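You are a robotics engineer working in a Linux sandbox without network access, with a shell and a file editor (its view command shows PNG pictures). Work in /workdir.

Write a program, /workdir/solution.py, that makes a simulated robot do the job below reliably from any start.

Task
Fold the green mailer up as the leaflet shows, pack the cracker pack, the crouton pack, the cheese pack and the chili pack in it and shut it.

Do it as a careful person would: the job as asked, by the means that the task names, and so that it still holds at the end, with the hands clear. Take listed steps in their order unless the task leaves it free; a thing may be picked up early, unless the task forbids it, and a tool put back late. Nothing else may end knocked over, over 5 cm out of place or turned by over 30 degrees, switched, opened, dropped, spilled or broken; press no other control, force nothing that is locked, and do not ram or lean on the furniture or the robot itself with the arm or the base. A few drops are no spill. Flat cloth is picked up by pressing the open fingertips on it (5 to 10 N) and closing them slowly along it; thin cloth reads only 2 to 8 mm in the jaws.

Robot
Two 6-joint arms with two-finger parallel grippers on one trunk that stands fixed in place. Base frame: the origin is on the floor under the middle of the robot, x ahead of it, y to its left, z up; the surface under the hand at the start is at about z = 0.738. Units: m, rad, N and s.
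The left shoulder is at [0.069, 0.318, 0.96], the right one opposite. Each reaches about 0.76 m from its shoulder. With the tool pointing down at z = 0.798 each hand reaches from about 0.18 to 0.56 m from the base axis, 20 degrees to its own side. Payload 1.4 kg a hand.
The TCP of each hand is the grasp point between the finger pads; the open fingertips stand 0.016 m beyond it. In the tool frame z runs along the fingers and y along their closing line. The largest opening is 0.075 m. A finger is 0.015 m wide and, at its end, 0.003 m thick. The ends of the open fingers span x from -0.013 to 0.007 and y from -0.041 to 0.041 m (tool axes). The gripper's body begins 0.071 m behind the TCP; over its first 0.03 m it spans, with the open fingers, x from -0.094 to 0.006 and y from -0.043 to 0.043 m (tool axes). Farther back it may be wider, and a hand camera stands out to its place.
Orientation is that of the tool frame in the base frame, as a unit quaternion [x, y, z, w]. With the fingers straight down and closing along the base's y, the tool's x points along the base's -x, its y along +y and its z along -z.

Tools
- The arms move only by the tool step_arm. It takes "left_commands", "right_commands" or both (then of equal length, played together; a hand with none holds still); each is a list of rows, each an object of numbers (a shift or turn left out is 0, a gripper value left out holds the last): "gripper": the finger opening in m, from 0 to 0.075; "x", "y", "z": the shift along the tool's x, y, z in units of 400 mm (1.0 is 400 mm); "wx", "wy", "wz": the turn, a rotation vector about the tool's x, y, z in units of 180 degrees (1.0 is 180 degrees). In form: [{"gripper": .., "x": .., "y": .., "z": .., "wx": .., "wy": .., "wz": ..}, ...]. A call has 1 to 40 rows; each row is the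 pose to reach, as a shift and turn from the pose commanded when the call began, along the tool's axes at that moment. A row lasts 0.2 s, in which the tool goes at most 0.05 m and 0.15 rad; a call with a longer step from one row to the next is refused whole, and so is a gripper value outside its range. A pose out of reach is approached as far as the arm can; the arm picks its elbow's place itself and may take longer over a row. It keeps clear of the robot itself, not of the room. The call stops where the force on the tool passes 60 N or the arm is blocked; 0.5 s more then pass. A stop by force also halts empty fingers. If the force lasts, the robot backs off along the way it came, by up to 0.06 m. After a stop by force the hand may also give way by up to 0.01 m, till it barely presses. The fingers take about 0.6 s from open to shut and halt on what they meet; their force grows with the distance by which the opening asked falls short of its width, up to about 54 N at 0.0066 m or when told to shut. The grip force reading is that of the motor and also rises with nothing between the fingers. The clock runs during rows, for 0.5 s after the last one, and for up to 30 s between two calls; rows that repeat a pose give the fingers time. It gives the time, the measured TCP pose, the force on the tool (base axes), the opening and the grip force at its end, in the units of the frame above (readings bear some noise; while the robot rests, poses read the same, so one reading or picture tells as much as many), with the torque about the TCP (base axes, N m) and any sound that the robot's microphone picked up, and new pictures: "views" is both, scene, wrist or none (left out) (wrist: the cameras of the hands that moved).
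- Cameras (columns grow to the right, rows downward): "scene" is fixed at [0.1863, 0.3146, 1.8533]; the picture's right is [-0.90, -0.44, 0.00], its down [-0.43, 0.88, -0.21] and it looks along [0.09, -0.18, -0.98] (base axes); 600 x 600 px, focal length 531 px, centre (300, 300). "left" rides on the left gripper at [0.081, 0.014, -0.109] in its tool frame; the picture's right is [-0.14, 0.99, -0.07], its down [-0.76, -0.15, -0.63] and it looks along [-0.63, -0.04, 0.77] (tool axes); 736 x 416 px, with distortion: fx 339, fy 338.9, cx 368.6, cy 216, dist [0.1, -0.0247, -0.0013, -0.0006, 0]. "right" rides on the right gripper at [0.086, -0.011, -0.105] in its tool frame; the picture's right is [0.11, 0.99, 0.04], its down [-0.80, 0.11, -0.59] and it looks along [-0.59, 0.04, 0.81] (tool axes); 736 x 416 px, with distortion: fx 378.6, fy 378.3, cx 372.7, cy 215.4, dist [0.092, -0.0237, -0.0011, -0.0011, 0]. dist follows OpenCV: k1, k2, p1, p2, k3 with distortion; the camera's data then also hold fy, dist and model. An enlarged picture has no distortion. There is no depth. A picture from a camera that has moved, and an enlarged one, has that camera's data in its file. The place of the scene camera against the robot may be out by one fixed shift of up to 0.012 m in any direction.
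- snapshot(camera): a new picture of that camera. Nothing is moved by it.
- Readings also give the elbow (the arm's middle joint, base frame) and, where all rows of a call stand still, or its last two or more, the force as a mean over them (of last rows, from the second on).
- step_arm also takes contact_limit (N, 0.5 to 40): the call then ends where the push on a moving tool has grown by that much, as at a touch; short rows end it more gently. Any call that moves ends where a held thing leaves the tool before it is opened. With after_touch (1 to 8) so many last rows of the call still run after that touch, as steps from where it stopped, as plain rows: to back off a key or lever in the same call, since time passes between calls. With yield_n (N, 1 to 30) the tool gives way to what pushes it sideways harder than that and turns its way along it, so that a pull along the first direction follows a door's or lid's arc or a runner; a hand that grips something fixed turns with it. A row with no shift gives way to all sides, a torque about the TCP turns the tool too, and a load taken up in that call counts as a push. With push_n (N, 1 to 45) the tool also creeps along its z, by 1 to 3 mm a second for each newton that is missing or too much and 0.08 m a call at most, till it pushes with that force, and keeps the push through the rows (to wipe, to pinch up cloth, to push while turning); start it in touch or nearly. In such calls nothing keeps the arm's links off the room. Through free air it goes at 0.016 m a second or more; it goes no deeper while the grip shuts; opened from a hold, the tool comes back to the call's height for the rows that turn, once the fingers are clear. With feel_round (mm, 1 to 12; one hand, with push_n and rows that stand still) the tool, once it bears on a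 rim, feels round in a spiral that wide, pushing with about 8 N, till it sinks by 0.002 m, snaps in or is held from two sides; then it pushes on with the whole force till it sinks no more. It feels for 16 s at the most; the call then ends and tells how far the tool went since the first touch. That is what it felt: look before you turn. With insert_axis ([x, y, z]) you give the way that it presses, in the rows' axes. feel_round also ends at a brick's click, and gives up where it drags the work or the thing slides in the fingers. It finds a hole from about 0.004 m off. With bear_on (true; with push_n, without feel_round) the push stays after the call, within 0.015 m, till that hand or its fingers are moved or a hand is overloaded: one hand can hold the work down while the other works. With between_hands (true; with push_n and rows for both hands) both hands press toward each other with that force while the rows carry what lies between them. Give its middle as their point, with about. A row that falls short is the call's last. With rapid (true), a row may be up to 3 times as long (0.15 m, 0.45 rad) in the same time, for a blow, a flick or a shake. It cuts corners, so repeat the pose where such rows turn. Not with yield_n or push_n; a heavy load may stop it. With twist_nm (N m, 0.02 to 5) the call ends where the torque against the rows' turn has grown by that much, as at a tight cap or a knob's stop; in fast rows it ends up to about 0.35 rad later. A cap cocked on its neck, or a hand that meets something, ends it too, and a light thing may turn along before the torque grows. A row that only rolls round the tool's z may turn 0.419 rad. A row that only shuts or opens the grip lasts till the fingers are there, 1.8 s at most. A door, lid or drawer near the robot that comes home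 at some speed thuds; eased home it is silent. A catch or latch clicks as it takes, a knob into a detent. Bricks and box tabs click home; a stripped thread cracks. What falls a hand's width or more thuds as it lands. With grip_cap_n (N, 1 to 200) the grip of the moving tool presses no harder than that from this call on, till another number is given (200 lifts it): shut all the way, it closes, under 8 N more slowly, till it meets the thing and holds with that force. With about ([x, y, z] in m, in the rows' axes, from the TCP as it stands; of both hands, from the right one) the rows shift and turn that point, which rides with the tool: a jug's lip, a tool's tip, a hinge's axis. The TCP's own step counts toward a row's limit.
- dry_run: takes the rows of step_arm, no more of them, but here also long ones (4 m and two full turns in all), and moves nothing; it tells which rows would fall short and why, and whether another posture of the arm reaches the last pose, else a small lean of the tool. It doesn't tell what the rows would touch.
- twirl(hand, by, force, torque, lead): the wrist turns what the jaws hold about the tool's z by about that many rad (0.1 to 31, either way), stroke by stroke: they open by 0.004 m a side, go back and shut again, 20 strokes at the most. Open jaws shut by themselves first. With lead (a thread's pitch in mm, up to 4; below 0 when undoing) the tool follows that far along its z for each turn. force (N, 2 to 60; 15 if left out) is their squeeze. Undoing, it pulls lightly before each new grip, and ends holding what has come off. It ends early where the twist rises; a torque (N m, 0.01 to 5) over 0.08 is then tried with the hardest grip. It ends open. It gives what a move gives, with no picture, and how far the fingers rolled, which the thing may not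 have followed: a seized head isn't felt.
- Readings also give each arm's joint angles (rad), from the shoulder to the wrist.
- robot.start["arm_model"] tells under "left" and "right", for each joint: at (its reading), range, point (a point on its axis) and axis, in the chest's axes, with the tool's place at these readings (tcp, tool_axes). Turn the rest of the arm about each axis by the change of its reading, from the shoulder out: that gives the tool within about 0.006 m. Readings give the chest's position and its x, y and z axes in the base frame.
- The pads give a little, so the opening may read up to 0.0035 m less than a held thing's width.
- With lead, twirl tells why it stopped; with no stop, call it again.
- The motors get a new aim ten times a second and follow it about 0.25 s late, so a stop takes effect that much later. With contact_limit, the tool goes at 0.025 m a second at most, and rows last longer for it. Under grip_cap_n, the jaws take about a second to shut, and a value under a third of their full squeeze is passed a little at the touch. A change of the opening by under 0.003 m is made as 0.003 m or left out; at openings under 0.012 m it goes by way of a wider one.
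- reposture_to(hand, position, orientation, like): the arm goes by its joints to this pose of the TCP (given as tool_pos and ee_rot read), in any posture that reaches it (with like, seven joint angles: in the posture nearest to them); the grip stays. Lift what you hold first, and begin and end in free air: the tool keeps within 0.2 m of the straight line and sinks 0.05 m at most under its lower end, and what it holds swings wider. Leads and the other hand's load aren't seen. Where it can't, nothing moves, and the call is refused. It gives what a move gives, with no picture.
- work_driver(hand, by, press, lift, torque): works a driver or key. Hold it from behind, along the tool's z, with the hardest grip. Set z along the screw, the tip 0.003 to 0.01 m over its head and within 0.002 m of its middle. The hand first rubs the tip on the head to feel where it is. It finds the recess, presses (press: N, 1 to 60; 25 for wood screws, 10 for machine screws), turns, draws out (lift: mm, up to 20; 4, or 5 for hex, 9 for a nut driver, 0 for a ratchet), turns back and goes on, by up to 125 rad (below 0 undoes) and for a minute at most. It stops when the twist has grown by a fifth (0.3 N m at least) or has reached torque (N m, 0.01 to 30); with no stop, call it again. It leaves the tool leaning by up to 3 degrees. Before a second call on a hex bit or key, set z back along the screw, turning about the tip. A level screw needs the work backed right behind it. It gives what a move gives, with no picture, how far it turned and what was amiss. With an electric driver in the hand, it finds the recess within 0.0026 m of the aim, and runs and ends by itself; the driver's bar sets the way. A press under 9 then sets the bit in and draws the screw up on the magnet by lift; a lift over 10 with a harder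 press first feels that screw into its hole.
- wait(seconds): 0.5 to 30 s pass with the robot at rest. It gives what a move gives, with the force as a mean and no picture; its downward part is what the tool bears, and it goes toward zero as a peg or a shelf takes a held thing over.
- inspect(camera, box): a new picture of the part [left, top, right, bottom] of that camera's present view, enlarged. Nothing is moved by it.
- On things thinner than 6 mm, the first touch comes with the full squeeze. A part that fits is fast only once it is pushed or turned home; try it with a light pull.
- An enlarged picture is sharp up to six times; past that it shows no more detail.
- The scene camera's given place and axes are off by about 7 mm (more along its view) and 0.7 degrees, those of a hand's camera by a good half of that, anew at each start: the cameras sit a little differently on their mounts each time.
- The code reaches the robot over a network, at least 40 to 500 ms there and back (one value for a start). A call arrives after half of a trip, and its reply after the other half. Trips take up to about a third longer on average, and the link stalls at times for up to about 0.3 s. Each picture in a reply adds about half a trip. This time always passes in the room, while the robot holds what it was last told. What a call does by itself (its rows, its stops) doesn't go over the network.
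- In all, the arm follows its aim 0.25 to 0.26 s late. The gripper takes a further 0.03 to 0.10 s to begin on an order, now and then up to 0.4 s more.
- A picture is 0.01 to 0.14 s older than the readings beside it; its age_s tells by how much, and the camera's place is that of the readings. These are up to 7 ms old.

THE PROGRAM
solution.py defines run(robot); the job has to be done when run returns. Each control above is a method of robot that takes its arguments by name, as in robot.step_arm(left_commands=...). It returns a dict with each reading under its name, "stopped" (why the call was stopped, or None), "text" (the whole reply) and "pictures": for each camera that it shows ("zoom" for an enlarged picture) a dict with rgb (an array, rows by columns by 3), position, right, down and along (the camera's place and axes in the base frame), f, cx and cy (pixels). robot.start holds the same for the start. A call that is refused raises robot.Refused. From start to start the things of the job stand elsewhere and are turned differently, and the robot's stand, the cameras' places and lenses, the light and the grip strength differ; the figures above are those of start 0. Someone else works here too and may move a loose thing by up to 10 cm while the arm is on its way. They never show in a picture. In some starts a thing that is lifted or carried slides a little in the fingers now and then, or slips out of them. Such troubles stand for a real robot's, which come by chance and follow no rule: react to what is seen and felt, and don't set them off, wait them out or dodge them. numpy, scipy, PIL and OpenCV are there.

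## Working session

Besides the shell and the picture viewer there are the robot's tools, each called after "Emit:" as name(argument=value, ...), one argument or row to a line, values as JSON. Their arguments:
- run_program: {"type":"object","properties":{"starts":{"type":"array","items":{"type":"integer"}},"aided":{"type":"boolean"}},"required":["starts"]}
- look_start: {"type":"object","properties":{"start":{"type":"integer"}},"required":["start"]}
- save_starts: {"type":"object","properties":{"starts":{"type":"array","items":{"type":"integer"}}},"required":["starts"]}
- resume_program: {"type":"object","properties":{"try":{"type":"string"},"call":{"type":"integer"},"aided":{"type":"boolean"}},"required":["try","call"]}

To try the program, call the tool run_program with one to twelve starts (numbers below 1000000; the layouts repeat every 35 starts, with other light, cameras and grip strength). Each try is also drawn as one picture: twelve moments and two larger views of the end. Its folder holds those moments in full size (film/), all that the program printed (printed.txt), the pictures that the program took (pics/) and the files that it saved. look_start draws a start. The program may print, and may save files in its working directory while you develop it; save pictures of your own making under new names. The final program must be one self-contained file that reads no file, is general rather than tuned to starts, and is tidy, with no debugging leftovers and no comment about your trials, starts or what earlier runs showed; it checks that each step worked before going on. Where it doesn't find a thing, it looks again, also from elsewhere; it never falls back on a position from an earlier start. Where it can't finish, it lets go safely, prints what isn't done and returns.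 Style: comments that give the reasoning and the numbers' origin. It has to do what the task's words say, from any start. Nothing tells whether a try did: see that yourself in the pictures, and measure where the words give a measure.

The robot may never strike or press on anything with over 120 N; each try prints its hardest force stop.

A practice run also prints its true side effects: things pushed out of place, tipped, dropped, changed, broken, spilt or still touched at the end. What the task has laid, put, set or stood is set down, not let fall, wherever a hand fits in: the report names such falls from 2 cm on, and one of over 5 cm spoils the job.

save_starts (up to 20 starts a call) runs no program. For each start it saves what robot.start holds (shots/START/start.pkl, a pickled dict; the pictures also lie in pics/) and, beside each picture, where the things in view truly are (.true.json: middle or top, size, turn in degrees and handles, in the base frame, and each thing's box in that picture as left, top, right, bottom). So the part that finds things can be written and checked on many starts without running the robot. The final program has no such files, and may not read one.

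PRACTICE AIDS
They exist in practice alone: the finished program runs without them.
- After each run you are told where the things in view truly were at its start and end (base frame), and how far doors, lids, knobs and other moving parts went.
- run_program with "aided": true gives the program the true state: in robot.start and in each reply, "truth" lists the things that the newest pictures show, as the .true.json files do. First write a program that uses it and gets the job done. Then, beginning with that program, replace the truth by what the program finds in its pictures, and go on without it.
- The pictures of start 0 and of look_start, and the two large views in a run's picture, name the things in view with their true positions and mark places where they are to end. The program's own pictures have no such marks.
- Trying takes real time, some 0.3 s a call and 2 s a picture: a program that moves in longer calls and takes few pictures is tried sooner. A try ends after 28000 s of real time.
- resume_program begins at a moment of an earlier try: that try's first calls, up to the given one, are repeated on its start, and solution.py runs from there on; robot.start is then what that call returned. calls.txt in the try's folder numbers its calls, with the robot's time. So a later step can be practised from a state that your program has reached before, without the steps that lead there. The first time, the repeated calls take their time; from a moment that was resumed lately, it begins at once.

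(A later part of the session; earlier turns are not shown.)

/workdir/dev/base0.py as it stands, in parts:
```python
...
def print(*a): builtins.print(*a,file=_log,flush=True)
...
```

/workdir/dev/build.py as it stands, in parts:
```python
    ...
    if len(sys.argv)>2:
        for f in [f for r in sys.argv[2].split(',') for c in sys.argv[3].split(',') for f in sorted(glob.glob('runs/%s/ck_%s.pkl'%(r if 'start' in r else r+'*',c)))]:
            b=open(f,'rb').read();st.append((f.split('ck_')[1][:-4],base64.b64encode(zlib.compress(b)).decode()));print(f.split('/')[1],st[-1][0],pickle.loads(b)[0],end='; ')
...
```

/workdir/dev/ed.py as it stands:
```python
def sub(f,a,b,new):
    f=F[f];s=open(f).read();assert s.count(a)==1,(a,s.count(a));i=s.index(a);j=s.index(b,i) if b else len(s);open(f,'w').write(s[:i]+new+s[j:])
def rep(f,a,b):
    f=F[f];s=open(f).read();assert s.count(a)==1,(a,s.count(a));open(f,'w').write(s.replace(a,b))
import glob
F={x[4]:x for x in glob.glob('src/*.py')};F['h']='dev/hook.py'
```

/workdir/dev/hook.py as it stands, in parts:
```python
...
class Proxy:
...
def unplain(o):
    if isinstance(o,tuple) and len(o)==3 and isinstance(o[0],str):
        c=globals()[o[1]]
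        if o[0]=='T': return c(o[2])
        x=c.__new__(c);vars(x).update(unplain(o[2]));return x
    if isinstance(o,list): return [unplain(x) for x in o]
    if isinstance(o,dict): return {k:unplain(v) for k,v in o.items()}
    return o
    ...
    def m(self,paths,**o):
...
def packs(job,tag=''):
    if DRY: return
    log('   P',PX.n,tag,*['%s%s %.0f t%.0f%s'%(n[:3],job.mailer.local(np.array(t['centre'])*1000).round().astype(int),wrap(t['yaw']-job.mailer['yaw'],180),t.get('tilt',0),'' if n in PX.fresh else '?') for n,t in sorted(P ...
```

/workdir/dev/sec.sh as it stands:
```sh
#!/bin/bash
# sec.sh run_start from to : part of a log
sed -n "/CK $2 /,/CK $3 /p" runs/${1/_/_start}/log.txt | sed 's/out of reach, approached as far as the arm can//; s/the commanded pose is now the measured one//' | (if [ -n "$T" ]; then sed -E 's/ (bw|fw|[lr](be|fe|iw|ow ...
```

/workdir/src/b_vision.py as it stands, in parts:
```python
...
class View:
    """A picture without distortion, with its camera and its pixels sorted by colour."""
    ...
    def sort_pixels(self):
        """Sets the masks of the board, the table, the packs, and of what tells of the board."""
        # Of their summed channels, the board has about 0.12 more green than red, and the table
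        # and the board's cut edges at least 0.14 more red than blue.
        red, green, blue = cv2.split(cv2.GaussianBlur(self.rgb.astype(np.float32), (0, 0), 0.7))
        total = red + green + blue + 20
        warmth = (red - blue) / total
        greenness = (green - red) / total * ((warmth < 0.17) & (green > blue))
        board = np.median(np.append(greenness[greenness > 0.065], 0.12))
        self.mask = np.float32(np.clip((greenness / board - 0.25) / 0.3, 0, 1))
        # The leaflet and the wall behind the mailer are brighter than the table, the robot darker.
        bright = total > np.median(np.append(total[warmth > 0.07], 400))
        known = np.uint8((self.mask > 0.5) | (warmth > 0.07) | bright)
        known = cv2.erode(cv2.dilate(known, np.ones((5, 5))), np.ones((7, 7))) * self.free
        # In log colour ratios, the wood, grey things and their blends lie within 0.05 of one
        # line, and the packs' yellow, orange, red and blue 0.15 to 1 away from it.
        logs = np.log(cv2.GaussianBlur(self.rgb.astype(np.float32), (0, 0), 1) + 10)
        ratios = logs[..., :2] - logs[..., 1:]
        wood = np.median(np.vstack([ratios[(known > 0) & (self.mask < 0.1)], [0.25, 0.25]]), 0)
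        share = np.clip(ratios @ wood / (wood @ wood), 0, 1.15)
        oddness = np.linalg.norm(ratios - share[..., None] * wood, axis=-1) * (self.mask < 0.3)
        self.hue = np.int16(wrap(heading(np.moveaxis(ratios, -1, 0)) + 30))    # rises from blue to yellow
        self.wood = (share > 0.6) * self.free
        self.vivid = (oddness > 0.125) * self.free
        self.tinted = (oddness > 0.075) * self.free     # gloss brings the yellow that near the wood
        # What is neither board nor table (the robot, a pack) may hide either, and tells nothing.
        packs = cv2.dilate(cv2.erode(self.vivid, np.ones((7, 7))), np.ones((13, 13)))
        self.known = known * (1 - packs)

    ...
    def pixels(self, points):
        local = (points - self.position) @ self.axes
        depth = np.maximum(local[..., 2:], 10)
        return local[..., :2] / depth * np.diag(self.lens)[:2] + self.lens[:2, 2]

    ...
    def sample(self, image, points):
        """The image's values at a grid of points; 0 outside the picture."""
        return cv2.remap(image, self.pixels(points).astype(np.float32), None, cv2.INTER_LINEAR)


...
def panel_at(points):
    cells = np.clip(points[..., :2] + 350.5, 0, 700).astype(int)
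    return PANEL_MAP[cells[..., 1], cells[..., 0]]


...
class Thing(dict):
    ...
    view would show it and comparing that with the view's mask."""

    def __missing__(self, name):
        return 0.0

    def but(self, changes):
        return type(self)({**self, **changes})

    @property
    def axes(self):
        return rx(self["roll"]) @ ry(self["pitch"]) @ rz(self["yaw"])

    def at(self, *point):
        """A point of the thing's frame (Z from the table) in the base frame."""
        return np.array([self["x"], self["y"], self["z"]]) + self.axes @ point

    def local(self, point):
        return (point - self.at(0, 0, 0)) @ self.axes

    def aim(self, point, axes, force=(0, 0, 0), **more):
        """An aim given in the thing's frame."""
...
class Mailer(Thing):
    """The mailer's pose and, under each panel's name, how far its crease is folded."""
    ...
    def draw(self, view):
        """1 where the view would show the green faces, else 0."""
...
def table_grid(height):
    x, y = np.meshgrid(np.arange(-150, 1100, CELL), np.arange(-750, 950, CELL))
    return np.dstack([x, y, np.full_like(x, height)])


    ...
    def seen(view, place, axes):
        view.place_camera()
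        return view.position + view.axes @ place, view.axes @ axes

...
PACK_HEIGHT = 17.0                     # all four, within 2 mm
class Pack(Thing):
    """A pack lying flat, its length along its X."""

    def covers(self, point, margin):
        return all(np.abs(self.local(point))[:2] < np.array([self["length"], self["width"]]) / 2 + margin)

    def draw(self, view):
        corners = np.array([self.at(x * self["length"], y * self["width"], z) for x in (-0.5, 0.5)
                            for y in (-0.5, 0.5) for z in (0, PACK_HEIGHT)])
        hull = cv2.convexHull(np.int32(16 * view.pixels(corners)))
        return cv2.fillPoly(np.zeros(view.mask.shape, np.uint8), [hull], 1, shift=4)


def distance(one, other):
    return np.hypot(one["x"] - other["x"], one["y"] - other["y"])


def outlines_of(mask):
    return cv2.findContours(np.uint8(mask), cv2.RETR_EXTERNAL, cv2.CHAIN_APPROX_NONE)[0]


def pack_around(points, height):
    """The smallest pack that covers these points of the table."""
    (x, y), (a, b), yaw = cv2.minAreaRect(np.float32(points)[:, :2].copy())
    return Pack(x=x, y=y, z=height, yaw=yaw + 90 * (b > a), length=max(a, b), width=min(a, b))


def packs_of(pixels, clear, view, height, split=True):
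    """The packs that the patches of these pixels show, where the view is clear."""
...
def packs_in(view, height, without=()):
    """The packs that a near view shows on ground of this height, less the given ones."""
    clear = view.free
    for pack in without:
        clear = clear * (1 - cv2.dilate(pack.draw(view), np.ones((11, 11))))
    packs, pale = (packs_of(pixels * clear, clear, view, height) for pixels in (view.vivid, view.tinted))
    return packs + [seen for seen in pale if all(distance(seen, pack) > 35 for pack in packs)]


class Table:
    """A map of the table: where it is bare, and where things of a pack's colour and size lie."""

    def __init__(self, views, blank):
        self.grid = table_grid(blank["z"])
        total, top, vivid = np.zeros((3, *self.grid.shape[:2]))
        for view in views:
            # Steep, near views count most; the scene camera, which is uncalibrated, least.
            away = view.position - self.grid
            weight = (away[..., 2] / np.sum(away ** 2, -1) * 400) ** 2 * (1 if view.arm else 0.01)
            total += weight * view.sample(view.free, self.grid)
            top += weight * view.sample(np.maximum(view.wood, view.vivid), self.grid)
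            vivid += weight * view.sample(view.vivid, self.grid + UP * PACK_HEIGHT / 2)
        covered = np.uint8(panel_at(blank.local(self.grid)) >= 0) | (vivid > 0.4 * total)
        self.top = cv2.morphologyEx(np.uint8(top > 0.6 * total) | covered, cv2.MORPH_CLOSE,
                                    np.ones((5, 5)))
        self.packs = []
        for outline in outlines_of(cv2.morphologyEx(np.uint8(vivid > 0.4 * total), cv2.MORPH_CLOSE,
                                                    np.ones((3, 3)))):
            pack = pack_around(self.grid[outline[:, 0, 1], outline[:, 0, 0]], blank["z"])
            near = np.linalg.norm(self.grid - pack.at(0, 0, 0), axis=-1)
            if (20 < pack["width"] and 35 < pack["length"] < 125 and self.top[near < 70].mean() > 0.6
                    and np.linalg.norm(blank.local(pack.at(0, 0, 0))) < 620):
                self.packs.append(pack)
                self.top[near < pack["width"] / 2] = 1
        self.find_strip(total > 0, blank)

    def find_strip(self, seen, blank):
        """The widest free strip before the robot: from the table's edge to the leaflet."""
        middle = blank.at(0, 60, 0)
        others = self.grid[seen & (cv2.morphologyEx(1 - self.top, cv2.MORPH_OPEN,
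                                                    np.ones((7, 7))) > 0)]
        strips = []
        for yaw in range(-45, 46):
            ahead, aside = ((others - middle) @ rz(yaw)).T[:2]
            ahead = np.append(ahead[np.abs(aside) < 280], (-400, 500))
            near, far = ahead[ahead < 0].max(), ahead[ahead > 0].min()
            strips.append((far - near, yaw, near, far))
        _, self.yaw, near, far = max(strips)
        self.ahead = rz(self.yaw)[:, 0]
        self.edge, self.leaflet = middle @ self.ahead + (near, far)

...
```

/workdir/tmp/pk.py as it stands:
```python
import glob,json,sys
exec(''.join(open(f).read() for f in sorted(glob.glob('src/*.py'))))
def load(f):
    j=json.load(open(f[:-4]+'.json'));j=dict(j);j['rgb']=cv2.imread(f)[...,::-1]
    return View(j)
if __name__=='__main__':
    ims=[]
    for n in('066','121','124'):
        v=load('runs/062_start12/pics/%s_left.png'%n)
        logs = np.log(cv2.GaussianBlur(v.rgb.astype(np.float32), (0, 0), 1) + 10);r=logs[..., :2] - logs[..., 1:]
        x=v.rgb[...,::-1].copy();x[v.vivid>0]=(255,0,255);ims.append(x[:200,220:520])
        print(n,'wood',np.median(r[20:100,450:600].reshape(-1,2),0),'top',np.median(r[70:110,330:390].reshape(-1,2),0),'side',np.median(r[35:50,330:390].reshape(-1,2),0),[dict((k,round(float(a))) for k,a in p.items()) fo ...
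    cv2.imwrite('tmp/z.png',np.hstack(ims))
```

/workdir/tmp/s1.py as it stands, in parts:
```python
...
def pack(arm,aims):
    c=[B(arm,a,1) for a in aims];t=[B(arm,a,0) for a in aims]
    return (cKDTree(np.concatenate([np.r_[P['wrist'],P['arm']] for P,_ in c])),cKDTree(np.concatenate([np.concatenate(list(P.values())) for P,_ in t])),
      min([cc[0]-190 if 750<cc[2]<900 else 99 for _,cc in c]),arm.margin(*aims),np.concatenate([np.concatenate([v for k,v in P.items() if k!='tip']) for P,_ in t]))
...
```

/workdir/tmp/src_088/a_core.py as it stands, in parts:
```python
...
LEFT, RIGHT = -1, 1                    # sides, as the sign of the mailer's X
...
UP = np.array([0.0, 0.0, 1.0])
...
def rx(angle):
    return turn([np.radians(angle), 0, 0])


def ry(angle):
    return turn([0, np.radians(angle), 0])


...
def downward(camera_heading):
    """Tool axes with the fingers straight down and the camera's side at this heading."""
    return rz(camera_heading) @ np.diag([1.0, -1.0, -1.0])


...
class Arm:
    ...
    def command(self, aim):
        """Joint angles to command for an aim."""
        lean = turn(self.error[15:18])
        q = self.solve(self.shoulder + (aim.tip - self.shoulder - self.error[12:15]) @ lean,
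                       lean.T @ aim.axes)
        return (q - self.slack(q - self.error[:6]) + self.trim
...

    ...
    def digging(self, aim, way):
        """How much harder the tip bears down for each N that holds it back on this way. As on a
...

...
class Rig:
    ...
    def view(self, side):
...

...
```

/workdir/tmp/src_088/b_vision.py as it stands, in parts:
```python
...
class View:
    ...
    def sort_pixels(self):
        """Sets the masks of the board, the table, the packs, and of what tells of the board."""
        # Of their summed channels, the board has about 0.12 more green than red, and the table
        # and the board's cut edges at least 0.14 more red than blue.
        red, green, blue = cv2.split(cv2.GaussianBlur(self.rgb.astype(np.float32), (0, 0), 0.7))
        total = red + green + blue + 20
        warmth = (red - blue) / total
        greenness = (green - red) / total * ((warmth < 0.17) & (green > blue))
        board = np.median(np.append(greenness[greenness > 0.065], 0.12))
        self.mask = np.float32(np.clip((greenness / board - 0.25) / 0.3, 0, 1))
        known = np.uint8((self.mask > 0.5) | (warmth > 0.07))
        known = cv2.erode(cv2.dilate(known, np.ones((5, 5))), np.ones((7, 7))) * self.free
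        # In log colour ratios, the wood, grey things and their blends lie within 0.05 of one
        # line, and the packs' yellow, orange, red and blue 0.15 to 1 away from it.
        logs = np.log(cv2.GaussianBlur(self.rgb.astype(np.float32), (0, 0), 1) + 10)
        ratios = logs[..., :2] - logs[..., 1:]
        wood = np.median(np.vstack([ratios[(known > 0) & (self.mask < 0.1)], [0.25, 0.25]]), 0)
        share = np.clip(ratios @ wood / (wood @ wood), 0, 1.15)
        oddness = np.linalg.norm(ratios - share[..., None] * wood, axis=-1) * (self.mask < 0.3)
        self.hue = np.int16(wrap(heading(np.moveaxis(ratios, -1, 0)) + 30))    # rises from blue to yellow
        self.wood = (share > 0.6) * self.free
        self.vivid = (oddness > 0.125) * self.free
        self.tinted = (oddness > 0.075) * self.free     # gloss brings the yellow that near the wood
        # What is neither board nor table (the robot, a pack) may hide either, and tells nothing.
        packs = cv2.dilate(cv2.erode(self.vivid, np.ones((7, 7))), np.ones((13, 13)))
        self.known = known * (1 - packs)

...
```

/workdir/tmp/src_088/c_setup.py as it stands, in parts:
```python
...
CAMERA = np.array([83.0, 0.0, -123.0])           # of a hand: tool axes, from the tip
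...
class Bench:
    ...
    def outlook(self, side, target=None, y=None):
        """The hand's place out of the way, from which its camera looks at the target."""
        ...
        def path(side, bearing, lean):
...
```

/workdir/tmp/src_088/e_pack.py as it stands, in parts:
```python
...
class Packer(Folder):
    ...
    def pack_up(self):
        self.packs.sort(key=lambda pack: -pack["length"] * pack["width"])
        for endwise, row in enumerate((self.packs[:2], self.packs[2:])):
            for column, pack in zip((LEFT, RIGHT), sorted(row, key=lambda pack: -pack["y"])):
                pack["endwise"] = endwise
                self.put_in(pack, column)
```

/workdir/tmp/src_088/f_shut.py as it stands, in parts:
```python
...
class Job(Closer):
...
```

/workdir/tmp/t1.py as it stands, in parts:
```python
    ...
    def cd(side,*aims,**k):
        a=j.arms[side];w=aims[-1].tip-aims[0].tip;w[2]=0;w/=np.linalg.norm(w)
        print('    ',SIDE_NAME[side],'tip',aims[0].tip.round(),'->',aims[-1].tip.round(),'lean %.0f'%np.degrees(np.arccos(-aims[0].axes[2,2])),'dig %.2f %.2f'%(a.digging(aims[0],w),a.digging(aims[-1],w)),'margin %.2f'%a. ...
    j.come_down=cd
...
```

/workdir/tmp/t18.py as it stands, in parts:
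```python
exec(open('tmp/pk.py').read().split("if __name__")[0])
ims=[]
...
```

```bash
cd /workdir && cat > tmp/t20.py <<'E'
exec(open('tmp/pk.py').read().split("if __name__")[0])
import pickle
B={};Y=[]
for f in sorted(glob.glob('tmp/near/*.png')):
    v=load(f);m=cv2.morphologyEx(np.uint8(v.tinted*(v.hue>85)*(v.hue<125)),cv2.MORPH_OPEN,np.ones((5,5)));m[260:]=0;m[:,:230]=0;m[:,500:]=0
    s=int(f[9:12])
    if m.sum()>1200:
        Y.append(f)
        if m.sum()>B.get(s,(0,))[0]:
            y,x=np.array(np.nonzero(m)).mean(1).astype(int);y=max(y,90);B[s]=(m.sum(),cv2.putText(cv2.resize(v.rgb[y-90:y+110,x-100:x+100,::-1],(110,110),interpolation=cv2.INTER_AREA),str(s),(2,12),0,.45,(255,255,255)))
I=[B[s][1] for s in sorted(B,key=lambda s:(s%35,s))];I+=[0*I[0]]*(-len(I)%10)
cv2.imwrite('tmp/z.png',np.vstack([np.hstack(I[i:i+10]) for i in range(0,len(I),10)]));pickle.dump(Y,open('tmp/yellow.pkl','wb'));print(len(Y))
E
for n in 716 718 720 722 724 726 728 730; do for e in png json; do cp runs/088_start72/pics/${n}_left.$e tmp/near/072_${n}_left.$e; done; done; python3 tmp/t20.py
```

```text
89
```

View /workdir/tmp/z.png

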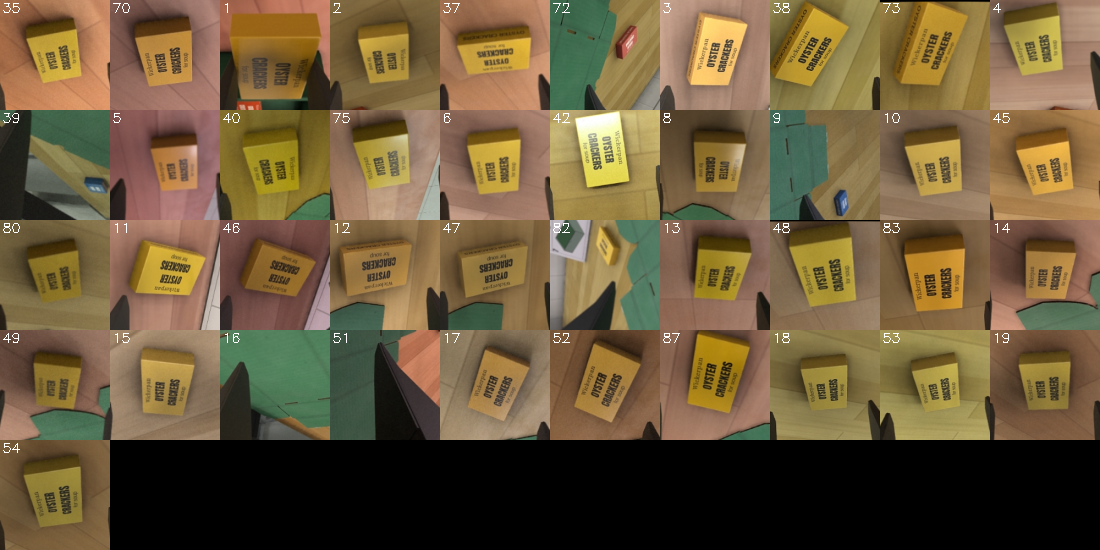

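```bash
cd /workdir && cat > tmp/t21.py <<'E'
import sys,pickle,glob,json
exec(''.join(open(f).read() for f in sorted(glob.glob(sys.argv[1]+'/*.py'))))
R={}
for f in sorted(glob.glob('tmp/near/*.png')):
    j=json.load(open(f[:-4]+'.json'));j['rgb']=cv2.imread(f)[...,::-1];v=View(j)
    R[f]=[dict(p,hue=float(np.median(v.hue[p.draw(v)>0])),px=v.pixels(p.at(0,0,8)),far=np.linalg.norm(p.at(0,0,0)-v.position)) for p in packs_in(v,741)]
pickle.dump(R,open(sys.argv[2],'wb'))
E
cat > tmp/t22.py <<'E'
exec(open('tmp/pk.py').read().split("if __name__")[0])
import pickle
A,B=[pickle.load(open('tmp/near_%s.pkl'%n,'rb')) for n in('old','new')];I=[];same=0;D=[]
for f in A:
    odd=[]
    for X,Y in((A,B),(B,A)):
        for p in X[f]:
            m=[q for q in Y[f] if distance(p,q)<3 and abs(p['length']-q['length'])<4 and abs(p['width']-q['width'])<3]
            if m: same+=.5
            elif p['far']<300 and not any(np.linalg.norm(p['px']-o)<60 for o in odd): odd.append(p['px'])
    if odd:
        v=load(f);x=v.rgb[...,::-1].copy()
        for P,c in((A,(0,0,255)),(B,(255,255,0))):
            for p in P[f]: cv2.drawContours(x,outlines_of(Pack(p).draw(v)),-1,c,2)
        for o in odd: I.append(cv2.putText(cv2.resize(cv2.getRectSubPix(x,(220,220),tuple(map(float,o))),(110,110),interpolation=cv2.INTER_AREA),f[9:16],(2,12),0,.4,(255,255,255)))
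print(same,len(I));I=I[:60];I+=[0*I[0]]*(-len(I)%10)
cv2.imwrite('tmp/z.png',np.vstack([np.hstack(I[i:i+10]) for i in range(0,len(I),10)]))
E
python3 - <<'E'
exec(open('dev/ed.py').read())
rep('b','''        # The leaflet and the wall behind the mailer are brighter than the table, the robot darker.
        bright = total > np.median(np.append(total[warmth > 0.07], 400))
        known = np.uint8((self.mask > 0.5) | (warmth > 0.07) | bright)
''','''        known = np.uint8((self.mask > 0.5) | (warmth > 0.07))
''')
rep('b','''        self.tinted = (oddness > 0.075) * self.free     # gloss brings the yellow that near the wood
''','''        # Gloss may give the yellow pack's top the very hue of the wood. But it is 0.3 or more
        # lighter than the wood around it, whose planks differ by about 0.1.
        light = logs[..., 0]
        ground = np.where(self.wood, light, np.median(np.append(light[self.wood > 0], 5)))
        ground = cv2.medianBlur(np.uint8(45 * ground[::4, ::4] + 0.5), 61) / 45
        lighter = np.maximum(light - cv2.resize(ground, light.shape[::-1]), 0) * self.wood
        self.tinted = (np.hypot(oddness / 0.09, lighter / 0.2) > 1) * self.free
''')
rep('b','''    packs, pale = (packs_of(pixels * clear, clear, view, height) for pixels in (view.vivid, view.tinted))
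    return packs + [seen for seen in pale if all(distance(seen, pack) > 35 for pack in packs)]
''','''    packs, pale = (packs_of(pixels * clear, clear, view, height) for pixels in (view.vivid, view.tinted))
    # The vivid pixels give the truer outline, unless they are only a part of the pack.
    pale = [seen for seen in pale
            if all(distance(seen, pack) > 35 or seen.area > 1.13 * pack.area for pack in packs)]
    return pale + [pack for pack in packs if all(distance(seen, pack) > 35 for seen in pale)]
''')
rep('b','''    def covers(self, point, margin):''','''    @property
    def area(self):
        return self["length"] * self["width"]

    def covers(self, point, margin):''')
rep('e','-pack["length"] * pack["width"]','-pack.area')
E
export OMP_NUM_THREADS=1; (python3 tmp/t21.py tmp/src_088 tmp/near_old.pkl & python3 tmp/t21.py src tmp/near_new.pkl; wait); python3 tmp/t22.py
```

```text
317.0 14
```

View /workdir/tmp/z.png

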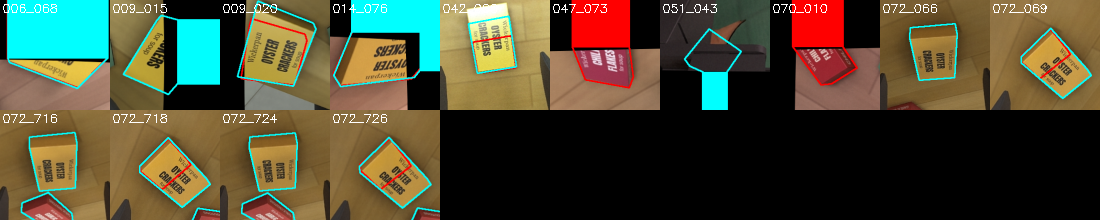

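```bash
cd /workdir && python3 - <<'E'
exec(open('dev/ed.py').read())
rep('b','''        lighter = np.maximum(light - cv2.resize(ground, light.shape[::-1]), 0) * self.wood
''','''        lighter = np.maximum(light - cv2.resize(ground, light.shape[::-1]), 0) * (self.wood | (red > 245))
''')
E
cat > tmp/t23.py <<'E'
exec(open('tmp/pk.py').read().split("if __name__")[0])
I=[]
for s in(87,72,42):
    fs=[f for f in sorted(glob.glob('runs/088_start%d/pics/0[0-7]*_left.png'%s)) if (j:=json.load(open(f[:-4]+'.json')))['position'][2]>1.05 and j['position'][1]>.15][-4:-1]
    for f in fs:
        v=load(f);x=v.rgb[...,::-1].copy()
        cv2.drawContours(x,cv2.findContours(np.uint8(v.wood),cv2.RETR_LIST,1)[0],-1,(255,255,255),2);x[v.tinted>0]=(255,255,0);x[v.vivid>0]=(255,0,255);I.append(cv2.resize(x,None,fx=.5,fy=.5,interpolation=cv2.INTER_AREA))
    I+=[0*I[0]]*(-len(I)%3)
cv2.imwrite('tmp/z.png',np.vstack([np.hstack(I[i:i+3]) for i in range(0,len(I),3)]))
M=[cv2.putText(cv2.resize(cv2.imread(f),(184,135),interpolation=cv2.INTER_AREA),f[14:16],(2,130),0,.5,(255,255,255)) for f in sorted(glob.glob('runs/08[78]*/map.png'))];M+=[0*M[0]]*(-len(M)%6)
cv2.imwrite('tmp/z2.png',np.vstack([np.hstack(M[i:i+6]) for i in range(0,len(M),6)]))
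E
python3 tmp/t23.py
```

```text
(no output)
```

View /workdir/tmp/z.png

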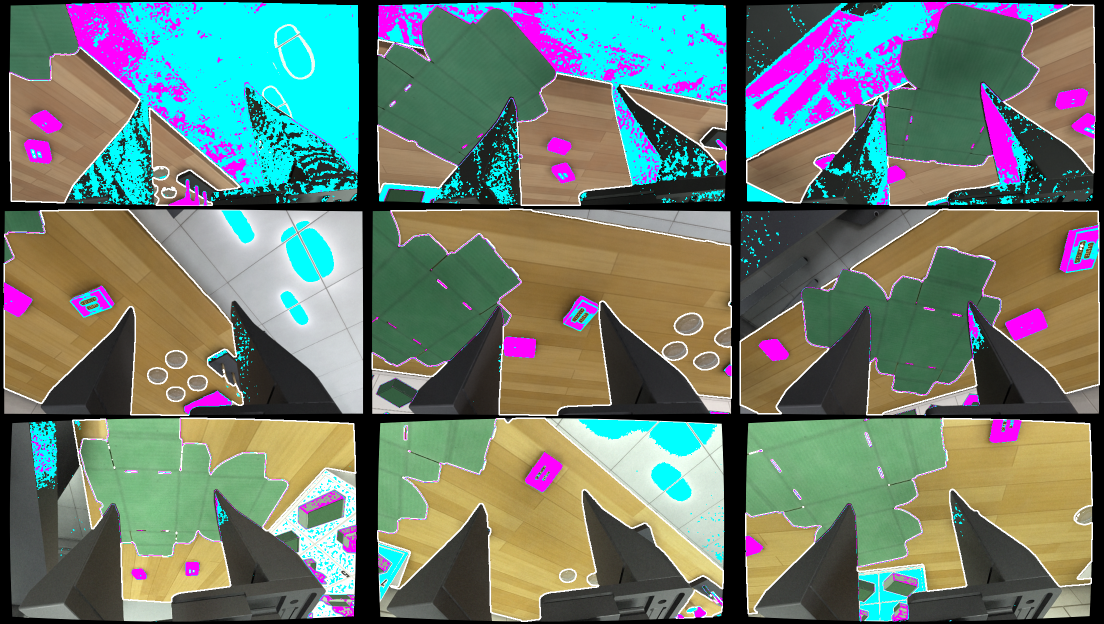

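View /workdir/tmp/z2.png

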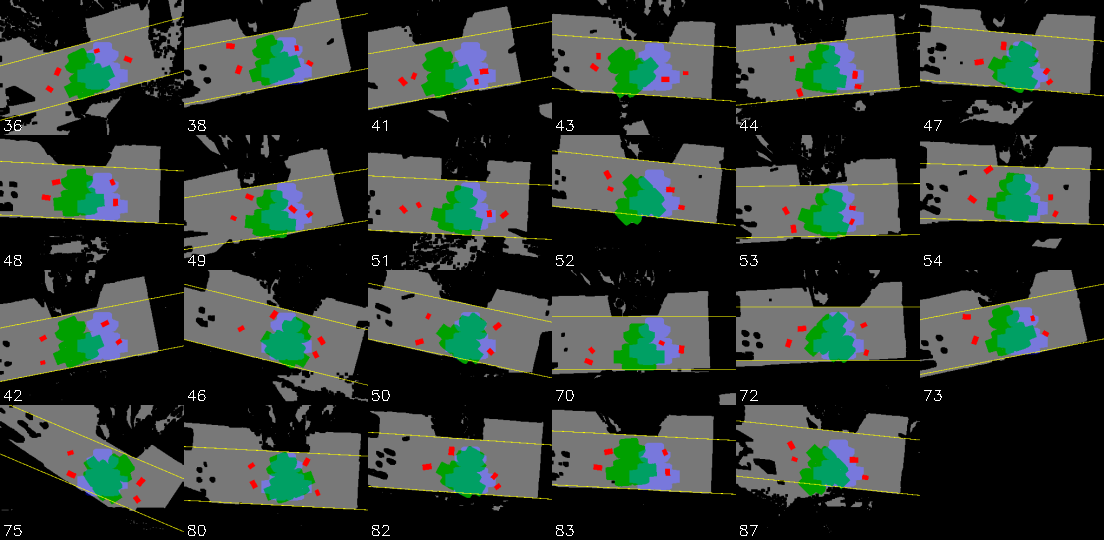

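```bash
cd /workdir && python3 -c "
import cv2,numpy as np,glob
cv2.imwrite('tmp/z.png',np.hstack([cv2.imread(f) for f in ['runs/088_start75/map.png','runs/086_start40/map.png','runs/087_start49/map.png']]))"; sed -n 84,90p dev/hook.py; ls runs/088_start75 | grep -v 'lk_\|ov_' | tr '\n' ' '
```

```text
def tablemap(job,goal):
    t=job.table;x=np.dstack([t.top*120]*3).astype(np.uint8)
    x[panel_at(job.mailer.local(t.grid))>=0]=(0,160,0);x[panel_at(goal.local(t.grid))>=0]+=np.uint8((100,0,0))
    a=t.grid@t.ahead;x[(abs(a-t.edge)<3)|(abs(a-t.leaflet)<3)]=(0,255,255)
    for p in job.packs: l=abs(p.local(t.grid));x[(l[...,0]<p['length']/2)&(l[...,1]<p['width']/2)]=(0,0,255)
    cv2.imwrite('map.png',x.transpose(1,0,2)[::-1,::-1])
    log('table yaw',t.yaw,'edge %.0f leaflet %.0f'%(t.edge,t.leaflet),'goal',goal['x'],goal['y'],goal['yaw'],'packs',[np.array([p[k] for k in('x','y','yaw','length','width')]).round() for p in job.packs])
calls.txt ck_beL.pkl ck_beR.pkl ck_feL.pkl ck_feR.pkl ck_fw.pkl ck_laid.pkl ck_lsL.pkl ck_lsR.pkl ck_lw.pkl ck_packed.pkl ck_survey.pkl ck_tray.pkl film film.png log.txt map.png pics printed.txt solution.py 
```

View /workdir/tmp/z.png

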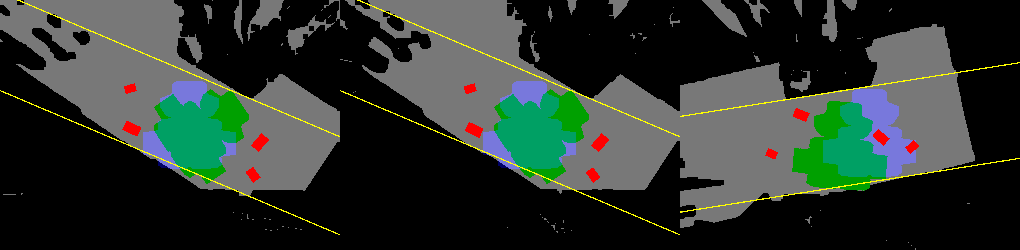

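```bash
cd /workdir && python3 - <<'E'
exec(open('dev/ed.py').read())
rep('b','''        lighter = np.maximum(light - cv2.resize(ground, light.shape[::-1]), 0) * (self.wood | (red > 245))
        self.tinted = (np.hypot(oddness / 0.09, lighter / 0.2) > 1) * self.free
''','''        lighter = np.maximum(light - cv2.resize(ground, light.shape[::-1]), 0)
        pale = (np.hypot(oddness / 0.09, lighter / 0.2) > 1) & (self.wood | (red > 245))
        self.tinted = self.vivid | pale * self.free
''')
sub('b','            top += weight * view.sample(np.maximum','    def find_strip','''            wood += weight * view.sample(view.wood, self.grid)
            vivid += weight * view.sample(view.vivid | view.tinted * view.wood,
                                          self.grid + UP * PACK_HEIGHT / 2)
        top = np.uint8((wood > 0.6 * total) | (panel_at(blank.local(self.grid)) >= 0))
        self.packs = []
        for outline in outlines_of(cv2.morphologyEx(np.uint8(vivid > 0.4 * total), cv2.MORPH_CLOSE,
                                                    np.ones((3, 3)))):
            pack = pack_around(self.grid[outline[:, 0, 1], outline[:, 0, 0]], blank["z"])
            patch = cv2.fillPoly(0 * top, [outline], 1)
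            around = cv2.dilate(patch, np.ones((15, 15))) > patch
            if (20 < pack["width"] and 35 < pack["length"] < 125 and top[around].mean() > 0.55
                    and distance(pack, blank) < 620):
                self.packs.append(pack)
                top |= patch
        self.top = cv2.morphologyEx(top, cv2.MORPH_CLOSE, np.ones((5, 5)))
        self.find_strip(total > 0, blank)
        self.top[self.grid @ self.ahead < self.edge] = 0        # where the blank overhangs

''')
rep('b','total, top, vivid = np.zeros','total, wood, vivid = np.zeros')
E
cat dev/dry3.py | head -40; sed -n 44,72p dev/hook.py; grep -E '^ *(39[2-7]|40[0-3])\b' runs/088_start87/calls.txt | cut -c1-200
```

```text
"""dry3.py x 'code': dry-run code on the sources, the mailer at x"""
import glob,sys,os
src=''.join(open(f).read() for f in sorted(glob.glob('src/*.py')));lib=open('dev/drylib.py').read().replace('cc[0]<205','cc[0]<225')
exec(src);exec(lib)
Rig=DryRig
SEQ={}
def look(self,sides=(LEFT,RIGHT),target=None,also=(),earlier=(),**r):
    for n in r:
        n=n.replace('_',' ')
        if SEQ.get(n): self.mailer[n]=SEQ[n].pop(0)
    self.withdraw(target,sides);return []
Folder.look=look;Folder.measure=lambda *a,**k:[];DryRig.view=lambda *a:None;Packer.held_off=lambda *a:0;Packer.covers_floor=Folder.pinch=Bench.sight_pack=Bench.holds=lambda *a:True
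def new(x=380,y=0,yaw=-90,**k):
    global job
    job=Job(Fake());job.fakew=0;job.table=Table.__new__(Table);job.table.ahead=np.array([1.,0,0]);job.table.edge=x-85;job.mailer.update(x=x,y=y,yaw=yaw);job.mailer.update({n.replace('_',' '):v for n,v in k.items()});job.rig.quiet=True;job.withdraw();job.rig.quiet=False;return job
TRAY={n:90 for n in PANELS if n not in('floor','lid','tuck flap') and 'wing' not in n}
exec(sys.argv[1] if len(sys.argv)>1 else sys.stdin.read())
def plain(o):
    if isinstance(o,Thing): return ('T',type(o).__name__,dict(o))
    if isinstance(o,View): return ('O','View',dict(lens=o.lens,position=o.position,axes=o.axes))
    if isinstance(o,(Aim,Arm,Table)): return ('O',type(o).__name__,{k:plain(v) for k,v in vars(o).items() if k!='grid'})
    if isinstance(o,list): return [plain(x) for x in o]
    if isinstance(o,dict): return {k:plain(v) for k,v in o.items()}
    return o
def unplain(o):
    if isinstance(o,tuple) and len(o)==3 and isinstance(o[0],str):
        c=globals()[o[1]]
        if o[0]=='T': return c(o[2])
        x=c.__new__(c);vars(x).update(unplain(o[2]));return x
    if isinstance(o,list): return [unplain(x) for x in o]
    if isinstance(o,dict): return {k:unplain(v) for k,v in o.items()}
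    return o
def check(job,name):
    job.rig.note(job.rig.robot.wait(seconds=.5));job._t=PX.last['t']
    pickle.dump((PX.n,plain({k:v for k,v in vars(job).items() if k not in('rig','batches')})),open('ck_%s.pkl'%name,'wb'));truth(job,'CK '+name)
def begin(robot,cls):
    global PX,CK
    n,d=0,None
    if STATE and robot.start['t']>0:
        g=Rig(robot);C=[(c,)+pickle.loads(zlib.decompress(base64.b64decode(s))) for c,s in STATE]
        CK,n,d=min(C,key=lambda c:abs(c[2].get('_t',robot.start['t'])-robot.start['t'])+sum(abs(unplain(c[2]['arms'])[s].read-g.arms[s].read).sum() for s in g.arms));log('CK',CK,'resumed',n)
    PX=Proxy(robot,n);job=cls(PX)
    if d:
        vars(job).update(unplain(d));job.rig.arms=job.arms;[vars(a).setdefault('trim',np.zeros(6)) for a in job.arms.values()];job.table.grid=table_grid(job.mailer['z'])
    return job
_move=Rig.move
392 811.1 s step_arm
393 813.5 s step_arm
394 814.6 s step_arm
395 815.7 s step_arm
396 816.7 s step_arm
397 820.6 s step_arm
400 824.6 s step_arm
401 826.0 s step_arm
402 827.0 s step_arm
403 832.5 s step_arm
```

```bash
cd /workdir && cat > tmp/st.py <<'E'
import glob,pickle,sys
exec(''.join(open(f).read() for f in sorted(glob.glob('src/*.py'))))
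h=open('dev/hook.py').read();exec(h[h.index('def unplain'):h.index('def check')]);np.set_printoptions(precision=2,suppress=True,linewidth=200)
def state(r,ck):
    j=Job.__new__(Job);vars(j).update(unplain(pickle.load(open('runs/%s/ck_%s.pkl'%(r.replace('_','_start'),ck),'rb'))[1]));j.table.grid=table_grid(j.mailer['z']);return j
E
python3 - <<'E'
exec(open('tmp/st.py').read())
for r in('088_87','087_52','087_48','088_83','088_42'):
    j=state(r,'beR');a=j.arms[RIGHT]
    for tilt in(0,10,20):
        aim=j.mailer.aim((8,5,3),rx(tilt)@ry(29)@downward(-90));print(r,tilt,round(j.mailer['x']),np.degrees(a.command(aim)).round(),np.degrees(a.command(replace(aim,force=-24*UP))).round(),'dig %.2f'%a.digging(aim,j.mailer.axes[:,1]))
E
ls runs/088_start87/ov_39* runs/088_start87/ov_40*; K='[lr]be' W=120 bash dev/sec.sh 088_83 beR fw | grep -E 'fold_over|LOOK' | head -12; grep -A3 'hold_down:6 r tip.*fw=2' runs/087_start52/log.txt | cut -c1-110
```

```text
088_87 0 470 [ 26.  65.  61.  40. -25.  24.] [ 26.  73.  65.  41. -12.  22.] dig 0.51
088_87 10 470 [ 27.  56.  79.  22. -21.  25.] [ 27.  64.  84.  28. -10.  22.] dig 0.77
088_87 20 470 [ 29.  49.  93.   5. -17.  24.] [29. 58. 98. 16. -8. 22.] dig 0.96
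087_52 0 462 [ 26.  63.  64.  39. -25.  22.] [ 26.  72.  69.  39. -13.  19.] dig 0.52
087_52 10 462 [ 27.  54.  82.  21. -22.  22.] [ 27.  63.  86.  27. -11.  19.] dig 0.79
087_52 20 462 [ 28.  48.  96.   4. -18.  22.] [ 28.  56. 101.  15.  -9.  19.] dig 0.98
087_48 0 444 [ 28.  58.  74.  34. -27.  24.] [ 28.  66.  78.  35. -14.  21.] dig 0.45
087_48 10 444 [ 30.  50.  89.  17. -23.  24.] [ 30.  58.  93.  24. -12.  21.] dig 0.75
087_48 20 444 [ 31.  45. 101.   2. -18.  24.] [ 31.  53. 106.  13. -10.  21.] dig 0.99
088_83 0 430 [ 30.  54.  81.  29. -26.  28.] [ 30.  63.  85.  31. -14.  25.] dig 0.44
088_83 10 430 [ 32.  47.  94.  13. -21.  28.] [ 32.  56.  98.  21. -11.  25.] dig 0.75
088_83 20 430 [ 34.  43. 105.  -1. -16.  27.] [ 34.  51. 110.  11.  -8.  25.] dig 1.01
088_42 0 391 [ 31.  51.  94.  21. -27.  32.] [ 31.  58.  97.  24. -14.  29.] dig 0.41
088_42 10 391 [ 33.  45. 105.   6. -21.  32.] [ 33.  52. 109.  14. -11.  29.] dig 0.79
088_42 20 391 [ 35.  41. 115.  -8. -16.  32.] [ 35.  48. 120.   4.  -8.  29.] dig 1.13
runs/088_start87/ov_391_look.jpg
runs/088_start87/ov_399_look.jpg
runs/088_start87/ov_409_look.jpg
LOOK 0.1s #329 t=632 est(429.9 15.9 -90.7) d(-11.9 12.1 1.5 2.7) tilt0 
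LOOK 0.4s #345 t=665 est(427.9 14.7 -90.9) d(-10.9 11.3 1.5 2.9) tilt0 fw=23/23 
LOOK 0.1s #351 t=677 est(427.8 13.5 -91.0) d(-10.8 13.5 1.5 3.0) tilt0 fw=23/23 
 #354 fold_over:24 l tip[-32 -11 44] off[8 6 8] w30 F[-1.2 2.4 -3.9] d(-11 -5 1) fw=127
 #355 fold_over:33 l tip[-32 -9 42] off[8 9 7] w30 F[-1.3 2.4 -3.9] d(-11 -5 1) fw=130
 #356 fold_over:33 l tip[-32 -9 42] off[8 9 7] w30 F[-1.3 2.5 -4. ] d(-11 -5 1) fw=130
 #357 fold_over:33 l tip[-32 -9 42] off[8 9 7] w30 F[-1.3 2.5 -4. ] d(-11 -5 1) fw=130
 #358 fold_over:34 l tip[-34 -81 79] off[-1 0 -2] w52 F[-0.2 -0.1 0.9] d(-11 -5 1) fw=75
LOOK 0.3s #360 t=697 est(437.9 13.5 -92.0) d(-14.9 11.5 1.5 2.0) tilt0 fw=75/74 
 #365 fold_over:24 l tip[-33 -19 36] off[7 -3 1] w29 F[-1.7 2.6 -2.2] d(-11 -15 2) fw=135
 #366 fold_over:33 l tip[-33 -19 36] off[7 -3 2] w29 F[-1.7 3. -2.4] d(-11 -15 2) fw=135 lfe=-1 rfe=-1
 #367 fold_over:33 l tip[-33 -19 35] off[7 -2 1] w29 F[-1.6 3.4 -3.4] d(-11 -15 2) fw=136 lfe=-2 rfe=-2
 #353 hold_down:6 r tip[12 4 -2] off[4 -1 -5] w0 F[-0.8 1.3 -24.6] d(-7 2 2) fw=23 lbe=90 rbe=91
LOOK 0.1s #355 t=757 est(455.7 -8.4 -86.0) d(2.3 8.4 -1.1 2.0) tilt0 fw=23/23 lbe=90/93 rbe=91/90 
 #359 fold_over:23 l tip[-34 -13 40] off[6 4 5] w30 F[-0.8 2.8 -3.8] d(-8 7 1) fw=130 lbe=90 rbe=91
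 #360 fold_over:32 l tip[-34 -11 39] off[6 6 4] w30 F[-0.7 2.7 -3.8] d(-8 7 1) fw=133 lbe=90 rbe=91
```

View /workdir/runs/088_start87/ov_399_look.jpg

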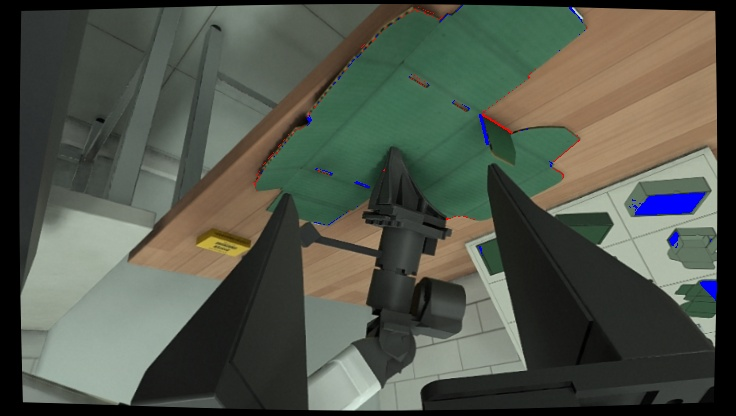

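```bash
cd /workdir && python3 - <<'E'
exec(open('tmp/st.py').read());import zlib
j=state('088_87','beR')
for r,fs in(('088_start87',(342,365,391)),('088_start83',(345,))):
  for n in fs:
    import os
    f='runs/%s/lk_%03d.pkz'%(r,n)
    if not os.path.exists(f): continue
    d=pickle.loads(zlib.decompress(open(f,'rb').read()));j.mailer=Mailer(d['prior'])
    for s,v in zip((LEFT,RIGHT),d['views']):
        a=j.outlook(s);print(r,n,s,v['position']-(a.tip+a.axes@CAMERA),v['axes'][:,2]@a.axes)
E
grep -c 'left the tool' runs/08[78]*/log.txt | cut -c6- | sed 's/_start/./; s/.log.txt//' | tr '\n' ' '; grep -A2 'left the tool' runs/08[78]*/log.txt | grep -oE '#[0-9]+ [a-z_]+' | cut -d' ' -f2 | sort | uniq -c;  grep -E '^ *(35[3-9]|36[0-9])\b' runs/088_start87/calls.txt | tr '\n' ';'
```

```text
088_start87 365 -1 [ 4.83  0.49 -2.55] [-0.6  -0.07  0.8 ]
088_start87 365 1 [ 21.68 -25.48 -20.26] [-0.81  0.14  0.57]
088_start87 391 -1 [ 4.3   3.89 -1.68] [-0.6  -0.07  0.8 ]
088_start87 391 1 [ 19.53 -26.76 -18.95] [-0.81  0.14  0.57]
088_start83 345 -1 [3.76 3.45 4.48] [-0.59 -0.06  0.81]
088_start83 345 1 [11.3  -2.47 -4.68] [-0.67  0.04  0.74]
087.36:2 087.38:1 087.41:3 087.43:0 087.44:2 087.47:2 087.48:4 087.49:1 087.51:0 087.52:0 087.53:1 087.54:0 088.42:0 088.46:5 088.50:0 088.70:0 088.72:0 088.73:1 088.75:1 088.80:0 088.82:0 088.83:0 088.87:1      14 clasp
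     21 move
      2 roll_side
      2 set_down
      1 tip_up
353 724.9 s step_arm;354 727.7 s step_arm;355 728.7 s reposture_to;356 735.0 s step_arm;357 739.2 s step_arm;358 742.0 s step_arm;359 745.7 s step_arm;360 748.5 s step_arm;361 750.8 s step_arm;362 753.4 s step_arm;363 754.6 s step_arm;364 754.9 s snapshot;365 755.3 s snapshot;366 758.5 s step_arm;367 760.8 s step_arm;368 761.9 s step_arm;369 762.9 s step_arm;
```

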